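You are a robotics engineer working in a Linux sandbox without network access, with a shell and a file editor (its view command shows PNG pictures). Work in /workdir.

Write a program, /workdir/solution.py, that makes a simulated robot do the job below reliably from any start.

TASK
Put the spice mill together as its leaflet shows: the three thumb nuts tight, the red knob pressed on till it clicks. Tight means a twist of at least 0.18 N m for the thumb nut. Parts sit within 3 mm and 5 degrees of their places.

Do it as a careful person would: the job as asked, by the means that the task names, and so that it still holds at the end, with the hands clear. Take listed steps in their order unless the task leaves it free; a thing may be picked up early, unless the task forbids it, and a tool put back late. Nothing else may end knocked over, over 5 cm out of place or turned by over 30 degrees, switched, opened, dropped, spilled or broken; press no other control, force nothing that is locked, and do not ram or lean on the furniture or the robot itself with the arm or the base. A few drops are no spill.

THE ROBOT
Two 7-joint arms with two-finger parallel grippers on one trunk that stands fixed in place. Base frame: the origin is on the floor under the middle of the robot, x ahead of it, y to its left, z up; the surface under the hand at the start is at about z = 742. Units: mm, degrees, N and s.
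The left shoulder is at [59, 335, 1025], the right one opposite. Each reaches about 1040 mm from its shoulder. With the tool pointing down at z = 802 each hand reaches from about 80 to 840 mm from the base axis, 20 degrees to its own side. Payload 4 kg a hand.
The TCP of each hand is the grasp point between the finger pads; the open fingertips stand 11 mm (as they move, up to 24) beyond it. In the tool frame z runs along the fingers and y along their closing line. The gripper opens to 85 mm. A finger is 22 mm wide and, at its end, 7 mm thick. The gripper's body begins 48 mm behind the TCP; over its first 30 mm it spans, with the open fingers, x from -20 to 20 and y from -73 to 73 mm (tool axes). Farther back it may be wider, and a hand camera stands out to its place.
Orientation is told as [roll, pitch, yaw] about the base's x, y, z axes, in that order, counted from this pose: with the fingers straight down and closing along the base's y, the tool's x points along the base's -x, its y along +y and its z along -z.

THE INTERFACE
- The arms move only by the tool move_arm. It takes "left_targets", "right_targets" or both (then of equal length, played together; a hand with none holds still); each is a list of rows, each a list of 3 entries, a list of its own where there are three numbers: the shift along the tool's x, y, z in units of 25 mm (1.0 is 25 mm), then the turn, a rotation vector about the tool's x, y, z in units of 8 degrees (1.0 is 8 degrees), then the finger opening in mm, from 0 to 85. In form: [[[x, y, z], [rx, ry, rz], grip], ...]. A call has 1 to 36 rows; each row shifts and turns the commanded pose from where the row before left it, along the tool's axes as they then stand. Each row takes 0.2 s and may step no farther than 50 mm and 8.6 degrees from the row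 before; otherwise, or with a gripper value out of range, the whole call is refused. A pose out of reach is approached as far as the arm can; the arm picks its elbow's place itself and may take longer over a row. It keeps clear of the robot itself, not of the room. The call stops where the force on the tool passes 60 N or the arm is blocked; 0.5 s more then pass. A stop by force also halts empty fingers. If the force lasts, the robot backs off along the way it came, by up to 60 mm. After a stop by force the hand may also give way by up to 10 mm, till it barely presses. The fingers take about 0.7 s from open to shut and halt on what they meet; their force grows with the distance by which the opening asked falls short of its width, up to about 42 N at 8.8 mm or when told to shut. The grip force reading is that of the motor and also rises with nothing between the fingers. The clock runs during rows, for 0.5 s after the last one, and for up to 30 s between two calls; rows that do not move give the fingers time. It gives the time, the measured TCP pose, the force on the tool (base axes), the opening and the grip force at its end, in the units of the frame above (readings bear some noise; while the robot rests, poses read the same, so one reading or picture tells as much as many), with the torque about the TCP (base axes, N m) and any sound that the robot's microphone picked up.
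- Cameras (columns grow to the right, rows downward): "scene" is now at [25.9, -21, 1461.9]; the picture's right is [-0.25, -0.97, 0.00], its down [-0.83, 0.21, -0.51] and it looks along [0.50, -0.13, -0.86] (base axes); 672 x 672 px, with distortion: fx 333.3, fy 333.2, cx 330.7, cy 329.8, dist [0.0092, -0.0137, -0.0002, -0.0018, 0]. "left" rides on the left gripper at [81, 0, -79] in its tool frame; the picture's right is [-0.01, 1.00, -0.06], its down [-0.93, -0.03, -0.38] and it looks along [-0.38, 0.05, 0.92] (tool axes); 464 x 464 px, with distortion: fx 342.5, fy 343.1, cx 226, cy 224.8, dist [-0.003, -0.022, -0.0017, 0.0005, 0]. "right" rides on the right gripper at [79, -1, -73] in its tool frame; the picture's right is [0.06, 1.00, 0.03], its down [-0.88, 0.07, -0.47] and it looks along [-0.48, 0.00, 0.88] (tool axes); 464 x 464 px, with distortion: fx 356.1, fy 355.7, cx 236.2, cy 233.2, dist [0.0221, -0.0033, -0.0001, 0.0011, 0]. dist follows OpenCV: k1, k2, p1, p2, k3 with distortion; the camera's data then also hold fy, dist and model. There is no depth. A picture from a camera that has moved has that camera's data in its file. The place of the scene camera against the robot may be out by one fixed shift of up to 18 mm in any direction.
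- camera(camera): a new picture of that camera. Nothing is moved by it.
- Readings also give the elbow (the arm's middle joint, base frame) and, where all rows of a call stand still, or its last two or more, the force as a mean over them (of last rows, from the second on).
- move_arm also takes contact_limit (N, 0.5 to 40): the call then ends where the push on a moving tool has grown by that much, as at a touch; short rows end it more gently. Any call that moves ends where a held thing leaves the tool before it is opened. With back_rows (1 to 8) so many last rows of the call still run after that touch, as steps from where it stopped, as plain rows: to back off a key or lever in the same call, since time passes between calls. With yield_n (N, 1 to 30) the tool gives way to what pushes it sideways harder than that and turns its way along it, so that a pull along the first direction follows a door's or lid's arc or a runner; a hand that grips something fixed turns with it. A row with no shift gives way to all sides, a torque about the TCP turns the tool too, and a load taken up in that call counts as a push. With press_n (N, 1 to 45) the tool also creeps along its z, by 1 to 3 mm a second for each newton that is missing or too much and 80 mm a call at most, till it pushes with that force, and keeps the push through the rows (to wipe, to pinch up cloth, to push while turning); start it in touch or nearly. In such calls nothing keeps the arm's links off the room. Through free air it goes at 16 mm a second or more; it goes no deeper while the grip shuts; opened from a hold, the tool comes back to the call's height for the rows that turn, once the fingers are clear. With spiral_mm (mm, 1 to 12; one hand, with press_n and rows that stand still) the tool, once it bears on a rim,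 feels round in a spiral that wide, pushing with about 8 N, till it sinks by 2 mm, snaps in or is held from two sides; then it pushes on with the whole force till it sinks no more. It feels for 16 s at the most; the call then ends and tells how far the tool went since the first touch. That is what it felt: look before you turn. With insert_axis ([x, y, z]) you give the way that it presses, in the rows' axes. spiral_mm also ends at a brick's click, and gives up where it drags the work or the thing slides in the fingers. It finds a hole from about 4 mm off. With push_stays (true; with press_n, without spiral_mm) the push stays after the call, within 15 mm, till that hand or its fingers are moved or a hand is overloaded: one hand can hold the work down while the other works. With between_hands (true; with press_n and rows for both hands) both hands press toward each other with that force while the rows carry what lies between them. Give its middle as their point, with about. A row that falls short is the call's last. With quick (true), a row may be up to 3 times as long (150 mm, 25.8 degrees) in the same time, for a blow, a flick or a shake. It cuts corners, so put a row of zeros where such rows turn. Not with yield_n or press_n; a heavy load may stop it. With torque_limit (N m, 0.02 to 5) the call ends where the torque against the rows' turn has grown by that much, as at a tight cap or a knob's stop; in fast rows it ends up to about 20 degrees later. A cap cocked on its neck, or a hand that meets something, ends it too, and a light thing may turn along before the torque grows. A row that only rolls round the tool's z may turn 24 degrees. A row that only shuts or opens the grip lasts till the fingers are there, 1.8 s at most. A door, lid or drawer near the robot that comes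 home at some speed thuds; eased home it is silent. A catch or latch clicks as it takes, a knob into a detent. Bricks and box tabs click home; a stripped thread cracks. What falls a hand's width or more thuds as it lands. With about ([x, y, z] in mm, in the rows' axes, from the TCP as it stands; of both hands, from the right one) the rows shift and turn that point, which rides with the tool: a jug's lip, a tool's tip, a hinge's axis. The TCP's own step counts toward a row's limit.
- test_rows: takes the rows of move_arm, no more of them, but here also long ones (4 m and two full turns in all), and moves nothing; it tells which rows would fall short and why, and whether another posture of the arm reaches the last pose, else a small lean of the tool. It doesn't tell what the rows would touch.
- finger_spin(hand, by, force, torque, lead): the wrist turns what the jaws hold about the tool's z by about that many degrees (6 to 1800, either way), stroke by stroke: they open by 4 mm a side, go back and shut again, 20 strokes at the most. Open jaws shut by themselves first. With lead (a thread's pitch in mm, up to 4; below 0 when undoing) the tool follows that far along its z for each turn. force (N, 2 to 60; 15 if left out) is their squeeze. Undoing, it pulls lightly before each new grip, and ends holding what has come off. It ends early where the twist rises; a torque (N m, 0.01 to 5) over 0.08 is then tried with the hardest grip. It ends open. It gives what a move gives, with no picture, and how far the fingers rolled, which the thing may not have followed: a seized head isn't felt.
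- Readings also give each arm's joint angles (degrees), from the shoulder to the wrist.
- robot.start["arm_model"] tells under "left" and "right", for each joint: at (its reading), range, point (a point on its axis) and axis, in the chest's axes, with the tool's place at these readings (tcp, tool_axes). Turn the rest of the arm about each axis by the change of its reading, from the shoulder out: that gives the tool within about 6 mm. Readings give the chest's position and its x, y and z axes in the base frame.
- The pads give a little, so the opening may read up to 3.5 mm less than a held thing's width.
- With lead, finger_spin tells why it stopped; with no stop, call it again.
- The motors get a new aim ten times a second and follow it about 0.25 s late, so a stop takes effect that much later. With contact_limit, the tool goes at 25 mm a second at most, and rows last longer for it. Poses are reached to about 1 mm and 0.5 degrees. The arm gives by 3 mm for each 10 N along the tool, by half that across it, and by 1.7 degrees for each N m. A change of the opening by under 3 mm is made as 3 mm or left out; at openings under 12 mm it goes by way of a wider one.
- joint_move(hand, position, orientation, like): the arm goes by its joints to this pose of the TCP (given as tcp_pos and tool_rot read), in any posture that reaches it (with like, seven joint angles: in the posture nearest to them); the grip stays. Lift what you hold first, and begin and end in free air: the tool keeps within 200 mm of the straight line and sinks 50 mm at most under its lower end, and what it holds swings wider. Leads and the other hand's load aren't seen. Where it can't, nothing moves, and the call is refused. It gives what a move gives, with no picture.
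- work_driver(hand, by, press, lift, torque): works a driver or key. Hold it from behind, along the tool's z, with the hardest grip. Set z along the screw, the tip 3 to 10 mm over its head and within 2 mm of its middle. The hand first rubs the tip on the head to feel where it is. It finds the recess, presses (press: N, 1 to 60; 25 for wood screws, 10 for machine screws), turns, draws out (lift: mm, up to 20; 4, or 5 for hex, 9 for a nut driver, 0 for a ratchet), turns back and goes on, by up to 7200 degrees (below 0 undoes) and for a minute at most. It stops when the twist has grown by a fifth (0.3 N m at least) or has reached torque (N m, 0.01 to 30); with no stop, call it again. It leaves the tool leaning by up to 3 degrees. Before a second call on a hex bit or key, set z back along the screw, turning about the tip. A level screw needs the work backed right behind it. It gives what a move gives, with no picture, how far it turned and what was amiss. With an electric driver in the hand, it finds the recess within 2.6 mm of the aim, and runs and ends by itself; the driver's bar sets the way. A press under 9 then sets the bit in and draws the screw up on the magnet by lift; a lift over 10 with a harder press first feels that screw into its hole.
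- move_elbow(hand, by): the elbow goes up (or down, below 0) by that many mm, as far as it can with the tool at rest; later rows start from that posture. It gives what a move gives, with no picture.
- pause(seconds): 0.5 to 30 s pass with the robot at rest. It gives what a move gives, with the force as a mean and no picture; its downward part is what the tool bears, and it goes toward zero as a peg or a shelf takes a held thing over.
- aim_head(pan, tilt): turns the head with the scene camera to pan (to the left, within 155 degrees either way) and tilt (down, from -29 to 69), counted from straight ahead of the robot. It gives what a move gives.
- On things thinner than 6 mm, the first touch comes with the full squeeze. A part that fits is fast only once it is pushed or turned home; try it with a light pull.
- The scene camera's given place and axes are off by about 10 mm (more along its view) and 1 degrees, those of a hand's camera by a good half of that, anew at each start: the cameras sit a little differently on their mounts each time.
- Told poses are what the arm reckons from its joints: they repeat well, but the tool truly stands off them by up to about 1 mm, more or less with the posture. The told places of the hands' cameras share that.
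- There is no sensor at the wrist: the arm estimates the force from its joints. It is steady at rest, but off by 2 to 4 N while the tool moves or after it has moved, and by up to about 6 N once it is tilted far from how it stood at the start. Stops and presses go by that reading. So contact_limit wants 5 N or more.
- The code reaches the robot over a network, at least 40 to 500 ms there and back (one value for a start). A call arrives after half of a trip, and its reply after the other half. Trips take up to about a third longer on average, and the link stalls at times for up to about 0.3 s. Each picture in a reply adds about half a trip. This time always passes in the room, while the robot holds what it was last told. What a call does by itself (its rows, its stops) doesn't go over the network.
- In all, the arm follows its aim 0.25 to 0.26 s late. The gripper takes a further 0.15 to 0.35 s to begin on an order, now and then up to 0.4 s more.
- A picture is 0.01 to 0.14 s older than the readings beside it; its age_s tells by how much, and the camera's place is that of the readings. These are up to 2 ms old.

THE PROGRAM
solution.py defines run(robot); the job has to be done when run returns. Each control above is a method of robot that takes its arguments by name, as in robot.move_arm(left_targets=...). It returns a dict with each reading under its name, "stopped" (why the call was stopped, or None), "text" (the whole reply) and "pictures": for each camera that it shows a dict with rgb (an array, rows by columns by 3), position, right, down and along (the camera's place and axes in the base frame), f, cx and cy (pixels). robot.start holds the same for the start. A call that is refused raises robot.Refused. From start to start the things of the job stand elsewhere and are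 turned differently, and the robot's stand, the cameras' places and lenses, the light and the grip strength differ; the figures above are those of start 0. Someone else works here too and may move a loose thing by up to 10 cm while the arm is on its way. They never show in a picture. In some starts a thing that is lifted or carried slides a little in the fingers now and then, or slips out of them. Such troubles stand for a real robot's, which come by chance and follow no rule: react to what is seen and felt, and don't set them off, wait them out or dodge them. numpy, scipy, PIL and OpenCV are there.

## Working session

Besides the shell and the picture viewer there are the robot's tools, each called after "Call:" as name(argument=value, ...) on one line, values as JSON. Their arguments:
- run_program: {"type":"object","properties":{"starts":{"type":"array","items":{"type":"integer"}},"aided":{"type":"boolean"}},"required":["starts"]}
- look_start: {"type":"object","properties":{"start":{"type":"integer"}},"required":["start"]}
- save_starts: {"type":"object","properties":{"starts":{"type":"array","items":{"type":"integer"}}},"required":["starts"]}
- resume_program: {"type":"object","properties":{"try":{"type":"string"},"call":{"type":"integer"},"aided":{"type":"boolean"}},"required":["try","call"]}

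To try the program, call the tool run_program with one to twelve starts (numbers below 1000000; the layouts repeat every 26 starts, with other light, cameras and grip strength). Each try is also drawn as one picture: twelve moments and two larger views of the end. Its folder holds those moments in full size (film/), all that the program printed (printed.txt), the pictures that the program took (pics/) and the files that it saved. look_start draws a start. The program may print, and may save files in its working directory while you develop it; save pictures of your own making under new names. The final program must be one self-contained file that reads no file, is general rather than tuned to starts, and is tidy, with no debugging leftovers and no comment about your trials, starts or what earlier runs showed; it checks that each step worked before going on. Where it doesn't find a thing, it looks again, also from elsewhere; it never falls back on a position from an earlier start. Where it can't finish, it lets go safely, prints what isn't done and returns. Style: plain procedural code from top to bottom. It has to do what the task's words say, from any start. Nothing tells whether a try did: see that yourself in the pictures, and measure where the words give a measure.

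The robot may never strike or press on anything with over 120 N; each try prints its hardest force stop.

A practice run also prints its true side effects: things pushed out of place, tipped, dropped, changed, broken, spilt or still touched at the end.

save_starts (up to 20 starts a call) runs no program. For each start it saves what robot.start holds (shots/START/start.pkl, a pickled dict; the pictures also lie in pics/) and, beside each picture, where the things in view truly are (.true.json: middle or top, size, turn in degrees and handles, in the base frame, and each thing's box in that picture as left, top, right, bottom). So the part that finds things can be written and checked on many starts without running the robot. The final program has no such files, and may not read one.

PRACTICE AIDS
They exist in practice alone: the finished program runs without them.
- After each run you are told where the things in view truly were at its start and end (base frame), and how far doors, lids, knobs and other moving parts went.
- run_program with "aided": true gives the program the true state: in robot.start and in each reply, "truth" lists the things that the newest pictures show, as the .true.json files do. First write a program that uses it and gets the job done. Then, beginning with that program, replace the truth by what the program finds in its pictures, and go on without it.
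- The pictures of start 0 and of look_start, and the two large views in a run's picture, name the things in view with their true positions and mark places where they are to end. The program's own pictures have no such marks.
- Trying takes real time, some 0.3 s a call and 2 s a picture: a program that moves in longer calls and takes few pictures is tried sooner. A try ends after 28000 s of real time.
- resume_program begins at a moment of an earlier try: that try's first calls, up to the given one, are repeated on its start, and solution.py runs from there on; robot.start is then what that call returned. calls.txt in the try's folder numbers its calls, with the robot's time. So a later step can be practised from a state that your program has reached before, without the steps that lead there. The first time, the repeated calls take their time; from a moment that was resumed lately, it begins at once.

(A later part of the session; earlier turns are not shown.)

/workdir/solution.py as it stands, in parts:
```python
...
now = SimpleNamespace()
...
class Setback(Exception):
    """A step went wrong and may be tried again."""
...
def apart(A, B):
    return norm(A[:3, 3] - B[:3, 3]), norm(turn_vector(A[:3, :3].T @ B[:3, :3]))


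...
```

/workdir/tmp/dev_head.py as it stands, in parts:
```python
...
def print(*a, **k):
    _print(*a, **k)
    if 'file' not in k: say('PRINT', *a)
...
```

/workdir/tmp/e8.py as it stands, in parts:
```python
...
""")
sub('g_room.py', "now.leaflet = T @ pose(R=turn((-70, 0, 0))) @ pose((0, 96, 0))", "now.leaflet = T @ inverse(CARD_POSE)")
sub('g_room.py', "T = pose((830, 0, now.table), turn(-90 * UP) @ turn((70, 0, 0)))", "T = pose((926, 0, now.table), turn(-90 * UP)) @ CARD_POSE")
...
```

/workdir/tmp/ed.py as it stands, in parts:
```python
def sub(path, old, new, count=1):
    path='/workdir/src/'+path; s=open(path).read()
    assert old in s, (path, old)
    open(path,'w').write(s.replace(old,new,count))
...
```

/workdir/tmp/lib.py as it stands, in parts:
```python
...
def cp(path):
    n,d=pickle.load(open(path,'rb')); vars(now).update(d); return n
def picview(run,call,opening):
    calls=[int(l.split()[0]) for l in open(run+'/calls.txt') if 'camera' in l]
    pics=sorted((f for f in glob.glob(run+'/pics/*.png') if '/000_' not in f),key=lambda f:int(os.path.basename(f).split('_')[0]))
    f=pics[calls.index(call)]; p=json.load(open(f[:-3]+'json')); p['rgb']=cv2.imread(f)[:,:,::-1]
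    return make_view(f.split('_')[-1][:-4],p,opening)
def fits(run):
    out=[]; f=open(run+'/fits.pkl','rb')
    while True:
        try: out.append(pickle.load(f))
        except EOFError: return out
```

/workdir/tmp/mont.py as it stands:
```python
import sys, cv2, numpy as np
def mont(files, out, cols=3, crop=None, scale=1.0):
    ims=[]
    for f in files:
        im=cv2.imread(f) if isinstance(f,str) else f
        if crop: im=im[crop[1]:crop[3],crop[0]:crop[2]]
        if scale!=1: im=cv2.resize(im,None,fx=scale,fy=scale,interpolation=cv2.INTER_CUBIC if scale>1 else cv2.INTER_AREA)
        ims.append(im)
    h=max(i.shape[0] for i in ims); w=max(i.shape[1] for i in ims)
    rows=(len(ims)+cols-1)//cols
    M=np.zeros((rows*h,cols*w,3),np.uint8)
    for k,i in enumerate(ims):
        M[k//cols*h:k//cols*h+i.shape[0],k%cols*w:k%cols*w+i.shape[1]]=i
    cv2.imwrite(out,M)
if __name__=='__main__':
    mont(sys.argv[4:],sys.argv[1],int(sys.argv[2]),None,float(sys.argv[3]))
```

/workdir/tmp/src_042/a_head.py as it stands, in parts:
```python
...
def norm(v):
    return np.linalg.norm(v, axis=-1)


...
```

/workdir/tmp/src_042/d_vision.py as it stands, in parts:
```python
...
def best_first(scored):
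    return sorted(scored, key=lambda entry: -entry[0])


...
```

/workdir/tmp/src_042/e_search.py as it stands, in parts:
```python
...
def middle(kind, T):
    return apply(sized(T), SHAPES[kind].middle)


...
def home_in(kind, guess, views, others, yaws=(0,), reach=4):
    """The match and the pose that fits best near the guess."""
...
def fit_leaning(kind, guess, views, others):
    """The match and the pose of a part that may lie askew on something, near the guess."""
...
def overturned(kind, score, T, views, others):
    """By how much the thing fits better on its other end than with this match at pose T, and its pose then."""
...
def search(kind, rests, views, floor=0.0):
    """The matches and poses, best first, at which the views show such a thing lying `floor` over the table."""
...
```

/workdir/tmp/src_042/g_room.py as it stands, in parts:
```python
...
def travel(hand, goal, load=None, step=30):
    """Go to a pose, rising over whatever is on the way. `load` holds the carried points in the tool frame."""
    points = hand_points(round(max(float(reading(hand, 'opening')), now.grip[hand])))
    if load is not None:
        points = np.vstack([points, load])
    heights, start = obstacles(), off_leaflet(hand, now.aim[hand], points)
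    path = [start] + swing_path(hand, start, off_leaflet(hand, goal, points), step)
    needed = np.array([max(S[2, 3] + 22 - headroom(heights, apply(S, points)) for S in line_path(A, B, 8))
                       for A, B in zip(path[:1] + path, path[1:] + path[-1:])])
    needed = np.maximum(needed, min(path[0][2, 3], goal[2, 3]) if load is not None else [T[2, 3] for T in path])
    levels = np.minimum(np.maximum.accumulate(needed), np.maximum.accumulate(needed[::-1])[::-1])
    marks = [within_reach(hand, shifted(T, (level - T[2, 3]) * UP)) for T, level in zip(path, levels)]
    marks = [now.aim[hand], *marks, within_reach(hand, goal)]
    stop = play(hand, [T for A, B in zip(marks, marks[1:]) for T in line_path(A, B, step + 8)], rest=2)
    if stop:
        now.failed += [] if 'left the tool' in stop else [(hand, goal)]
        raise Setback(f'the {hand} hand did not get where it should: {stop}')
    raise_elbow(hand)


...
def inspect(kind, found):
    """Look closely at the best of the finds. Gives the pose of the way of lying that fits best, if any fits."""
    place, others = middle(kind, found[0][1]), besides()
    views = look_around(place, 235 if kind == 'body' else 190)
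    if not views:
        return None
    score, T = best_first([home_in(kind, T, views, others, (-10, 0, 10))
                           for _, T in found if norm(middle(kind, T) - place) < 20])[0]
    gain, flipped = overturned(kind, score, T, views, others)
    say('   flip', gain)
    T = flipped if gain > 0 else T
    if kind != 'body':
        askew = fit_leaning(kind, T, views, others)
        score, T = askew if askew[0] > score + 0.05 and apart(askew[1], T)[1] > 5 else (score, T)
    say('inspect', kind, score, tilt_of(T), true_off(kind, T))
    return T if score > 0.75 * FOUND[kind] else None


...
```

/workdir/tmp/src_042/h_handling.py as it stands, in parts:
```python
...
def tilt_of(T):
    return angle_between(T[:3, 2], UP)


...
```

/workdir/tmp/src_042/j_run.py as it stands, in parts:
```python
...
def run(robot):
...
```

View /workdir/tmp/m.png

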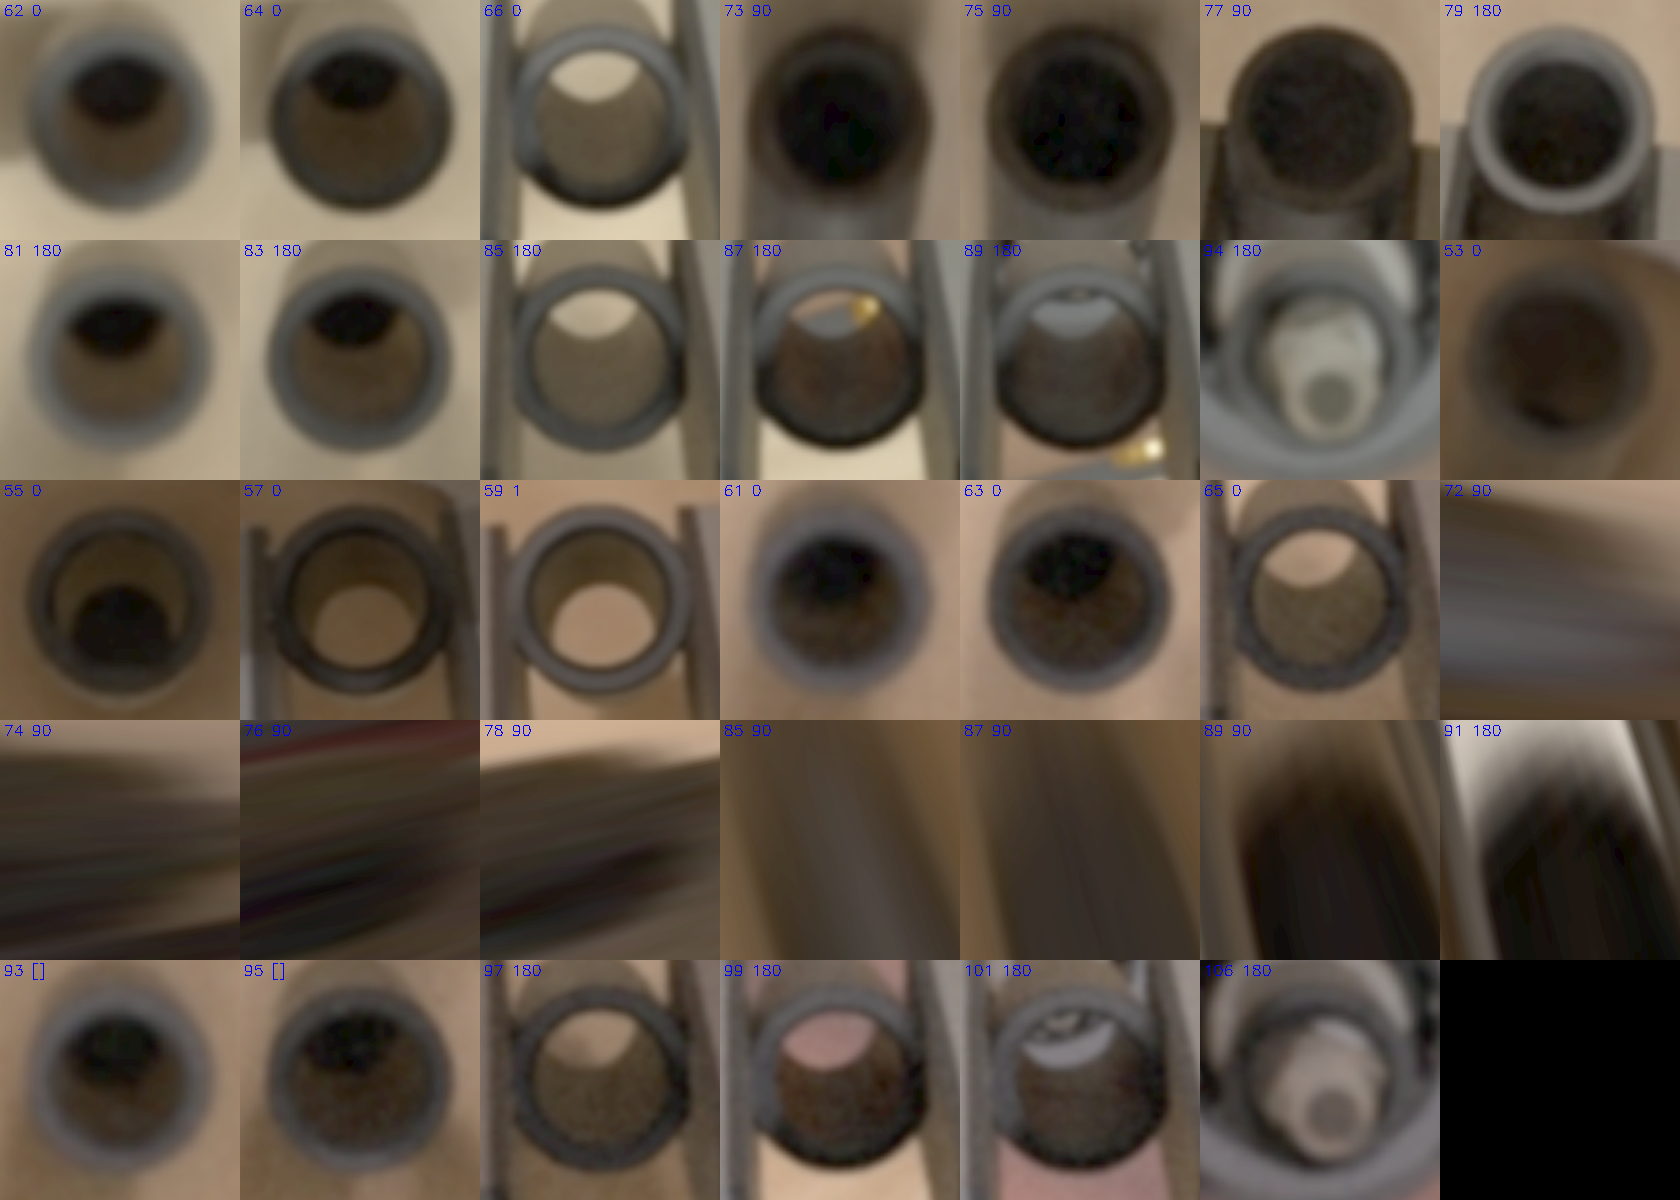

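```bash
cd /workdir && grep -E "PRINT|DONE|inspect [a-z]+ 0.[0-9]+ [0-9]|finds" runs/042_start71/log.txt | cut -c1-200; python3 - <<'EOF'
import re
for l in open('runs/042_start71/joints.txt'):
    m=re.search(r'\[\s*(-?\d+)\s+(-?\d+)\s+(-?\d+)\]',l); x,y,z=map(int,m.groups())
    if 560<x<780 and 150<y<450 and z<800: print(l[:190].rstrip())
import glob,cv2,sys
sys.path.insert(0,'tmp'); from mont import mont
mont([cv2.imread(f)[:330] for f in sorted(glob.glob('runs/042_*/leaflet.png'))],'tmp/m.png',4)
EOF
```

```text
  73  146 DONE take_stock
  73  146 DONE make_room
 104  238 DONE shut_drawer
 130  282 DONE stack ring
 143  306 PRINT Setback: the left hand did not get where it should: stopped in row 6 (left hand): the held thing left the tool; the commanded pose is now the measured one
 152  318 finds [(0.55, [743.0, 14.0, 758.0], 0), (0.55, [743.0, 14.0, 758.0], 0), (0.24, [508.0, -98.0, 818.0], 100), (0.23, [471.0, -69.0, 820.0], 0), (0.22, [471.0, -69.0, 820.0], 0), (0.22, [471.0
 161  338 inspect cone 0.49 0.0 true [-0.1 -0.5 -0. ] tilt 0
 195  402 DONE stack cone
 217  442 DONE stack sleeve
 245  497 DONE stack hopper
 328  730 DONE screw_on -67.0
 347  819 DONE tighten -67.0
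 422 1053 DONE screw_on 67.0
 435 1108 DONE tighten 67.0
 450 1140 PRINT Setback: the right hand did not get where it should: stopped in row 15 (right hand): the held thing left the tool; the commanded pose is now the measured one
 458 1152 finds [(0.55, [437.0, -25.0, 752.0], 180), (0.55, [437.0, -25.0, 752.0], 180), (0.43, [436.0, -23.0, 752.0], 0), (0.43, [436.0, -23.0, 752.0], 0), (0.34, [436.0, -18.0, 759.0], 146), (0.24, 
 470 1178 inspect cover 0.57 166.88 true [-0.7  1.2  4.9] tilt 12
 497 1232 finds [(0.71, [410.0, 95.0, 753.0], 0), (0.71, [410.0, 95.0, 753.0], 0), (0.61, [410.0, 95.0, 752.0], 180), (0.61, [410.0, 95.0, 752.0], 180), (0.29, [412.0, 97.0, 759.0], 146), (0.27, [411.
 509 1260 inspect cover 0.61 0.0 true [-0.6 -0.7 -1. ] tilt 0
 534 1311 DONE stack cover
 561 1351 DONE stack crank
 651 1593 DONE screw_on 0
 659 1612 DONE square_crank
 678 1674 DONE tighten 0
 725 1754 DONE click_knob
 744 1822 DONE tighten 0
 744 1822 PRINT The mill is put together: the three nuts are tight and the knob has clicked.
683 move_arm r [677 227 794] [  0  50 170] [ 62  80  22  32  31  55 -86] off [  5  -1  22   4 -23  -6   4] 713 open 42.8 0.0 F [-2.5, 0.1, -0.8]
685 move_arm r [677 227 769] [  0  50 171] [ 62  82  22  32  32  53 -88] off [  5  -1  22   3 -24  -6   5] 712 open 42.8 0.1 F [-2.4, 1.4, -0.3]
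686 move_arm r [677 227 768] [  0  50 171] [ 62  82  22  32  32  53 -88] off [  5  -1  22   3 -24  -6   5] 712 open 42.8 0.0 F [-2.2, 1.3, 0.3]
687 move_arm r [678 228 767] [  0  50 171] [ 62  83  22  29  31  55 -87] off [  5  -1  22   4 -23  -5   4] 716 open 42.8 0.0 F [-1.8, 1.6, -0.3]
688 move_arm r [678 227 768] [  0  50 171] [ 62  82  22  31  31  53 -87] off [  5  -1  22   3 -23  -6   4] 714 open 42.8 0.0 F [-2.2, 1.7, -1.1]
689 move_arm r [677 227 767] [  0  50 171] [ 62  82  22  31  31  53 -87] off [  5  -1  22   4 -23  -6   4] 714 open 26.5 37.8 F [-2.2, 2.1, -0.6]
690 move_arm r [677 227 797] [  0  50 171] [ 62  79  22  32  31  54 -86] off [  5  -1  22   4 -23  -6   4] 712 open 26.5 38.0 F [-1.6, 1.5, 0.0] knob [ 5.6  0.5 24. ] tilt 81 yaw -7.0
```

View /workdir/tmp/m.png

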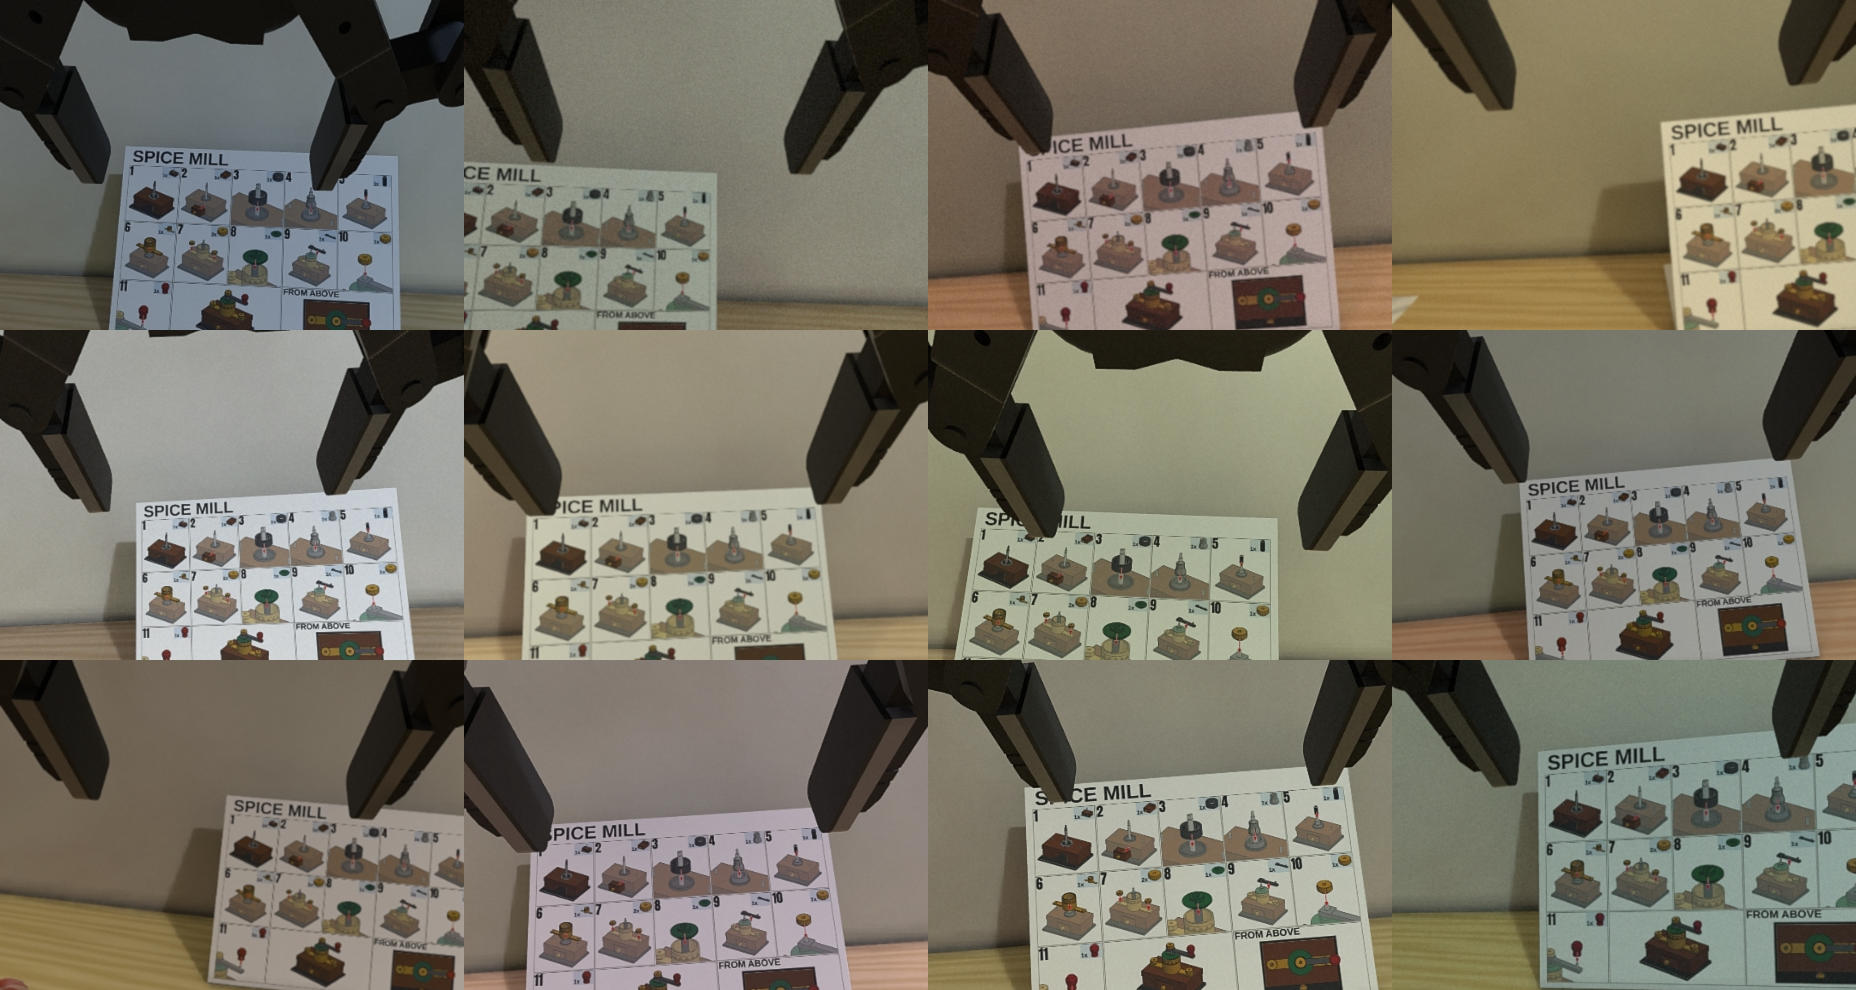

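```bash
cd /workdir && cat > tmp/x8.py <<'EOF'
exec(open('/workdir/tmp/lib.py').read())
from multiprocessing import Pool
def work(run):
    if not os.path.exists(run+'/cp_01.pkl'): return
    cp(run+'/cp_01.pkl'); G={}
    for f in fits(run):
        if f['who']=='inspect' and f['kind']!='body': G.setdefault((f['kind'],tuple(sorted(f['views']))),[]).append(f)
    for (kind,vs),fs in G.items():
        V=[picview(run,*v) for v in vs]; f=fs[0]; others=[SimpleNamespace(kind=k,pose=p) for k,p in f['others']]
        score,T=best_first([home_in(kind,f['F'],V,others) for f in fs])[0]
        gain,fl=overturned(kind,score,T,V,others)
        if np.isinf(gain): continue
        ts=[t for t in f['truth'] if t['name'].endswith(kind)]
        t=min(ts,key=lambda t:norm(np.array(t['centre'])-middle(kind,T))) if ts else None
        if not t or norm(np.array(t['centre'])-middle(kind,T))>20: continue
        a,b=fit_leaning(kind,T,V,others),fit_leaning(kind,fl,V,others)
        print(run[5:],kind,'true',t['tilt'],'flat %.2f@%d gain %.2f | lean %.2f@%d  %.2f@%d'%(score,tilt_of(T),gain,a[0],tilt_of(a[1]),b[0],tilt_of(b[1])),flush=True)
with Pool(2) as p: p.map(work,sys.argv[1:],1)
EOF
time python3 tmp/x8.py runs/042_* runs/041_start5* runs/041_start6[1-3] runs/040_*
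```

```text
042_start68 cone true 0 flat 0.47@0 gain -0.21 | lean 0.48@0  0.25@167
042_start71 cone true 0 flat 0.49@0 gain -0.29 | lean 0.48@0  0.21@161
042_start68 cover true 0 flat 0.74@0 gain -0.21 | lean 0.75@0  0.61@179
042_start71 cover true 12 flat 0.40@179 gain -0.09 | lean 0.57@165  0.66@12
042_start72 nut true 0 flat 0.71@0 gain -0.30 | lean 0.72@0  0.45@179
042_start71 cover true 0 flat 0.61@0 gain -0.18 | lean 0.61@0  0.54@179
042_start72 nut true 0 flat 0.72@0 gain -0.30 | lean 0.72@0  0.46@179
042_start74 nut true 0 flat 0.76@0 gain -0.28 | lean 0.77@1  0.49@178
042_start72 nut true 0 flat 0.73@0 gain -0.31 | lean 0.74@1  0.47@179
042_start75 drawer true 0 flat 0.50@0 gain -0.11 | lean 0.51@3  0.47@174
041_start53 drawer true 7 flat 0.41@179 gain 0.03 | lean 0.42@177  0.55@7
042_start75 cover true 0 flat 0.70@0 gain -0.19 | lean 0.70@0  0.63@178
041_start57 knob true 0 flat 0.72@0 gain -0.45 | lean 0.72@0  0.27@177
041_start53 hopper true 0 flat 0.74@0 gain -0.35 | lean 0.74@0  0.40@179
041_start62 nut true 180 flat 0.54@179 gain -0.22 | lean 0.54@179  0.54@1
040_start40 cone true 0 flat 0.59@0 gain -0.41 | lean 0.61@0  0.29@161
040_start40 nut true 0 flat 0.70@0 gain -0.26 | lean 0.71@1  0.45@179
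040_start42 drawer true 7 flat 0.39@0 gain -0.03 | lean 0.49@7  0.45@176
040_start40 nut true 0 flat 0.70@0 gain -0.28 | lean 0.70@1  0.44@179
040_start42 nut true 0 flat 0.74@0 gain -0.23 | lean 0.73@0  0.49@178
040_start43 nut true 0 flat 0.66@0 gain -0.26 | lean 0.67@2  0.42@176
040_start43 nut true 0 flat 0.71@0 gain -0.27 | lean 0.71@1  0.45@176
040_start48 nut true 180 flat 0.54@0 gain 0.07 | lean 0.57@0  0.53@176
040_start50 nut true 0 flat 0.69@0 gain -0.25 | lean 0.70@0  0.45@178
040_start48 cover true 0 flat 0.62@0 gain -0.17 | lean 0.62@0  0.52@175
040_start50 nut true 0 flat 0.69@0 gain -0.26 | lean 0.68@0  0.43@178
040_start51 drawer true 0 flat 0.45@0 gain -0.09 | lean 0.46@1  0.44@178
real	1m50.863s
user	3m25.790s
sys	0m3.020s
```

```bash
cd /workdir/tmp && cat > e.py <<'EOF'
from ed import *
sub('g_room.py','''    T = flipped if gain > 0 else T
    if kind != 'body':
        askew = fit_leaning(kind, T, views, others)
        score, T = askew if askew[0] > score + 0.05 and apart(askew[1], T)[1] > 5 else (score, T)
''','''    if gain > 0:
        T, flipped = flipped, T
    for level in [] if kind == 'body' else [T, flipped]:
        askew_score, askew = fit_leaning(kind, level, views, others)
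        if askew_score > score + 0.05 and apart(askew, level)[1] > 5:
            score, T = askew_score, askew
''')
sub('g_room.py','''    if stop:
        now.failed += [] if 'left the tool' in stop else [(hand, goal)]
''','''    if stop and 'left the tool' in stop:
        raise Setback(f'a part slipped out of the {hand} hand')
    if stop:
        now.failed.append((hand, goal))
''')
EOF
python3 e.py; cd ..; sh tmp/final.sh; wc -l solution.py; cp solution.py tmp/final_043.py; grep -n "say\|truth\|open(" solution.py | head
```

```text
unused globals {'run'}
unused in no_cost {'hand', 'at'}
long [] lines 1958
[]
1958 solution.py
```

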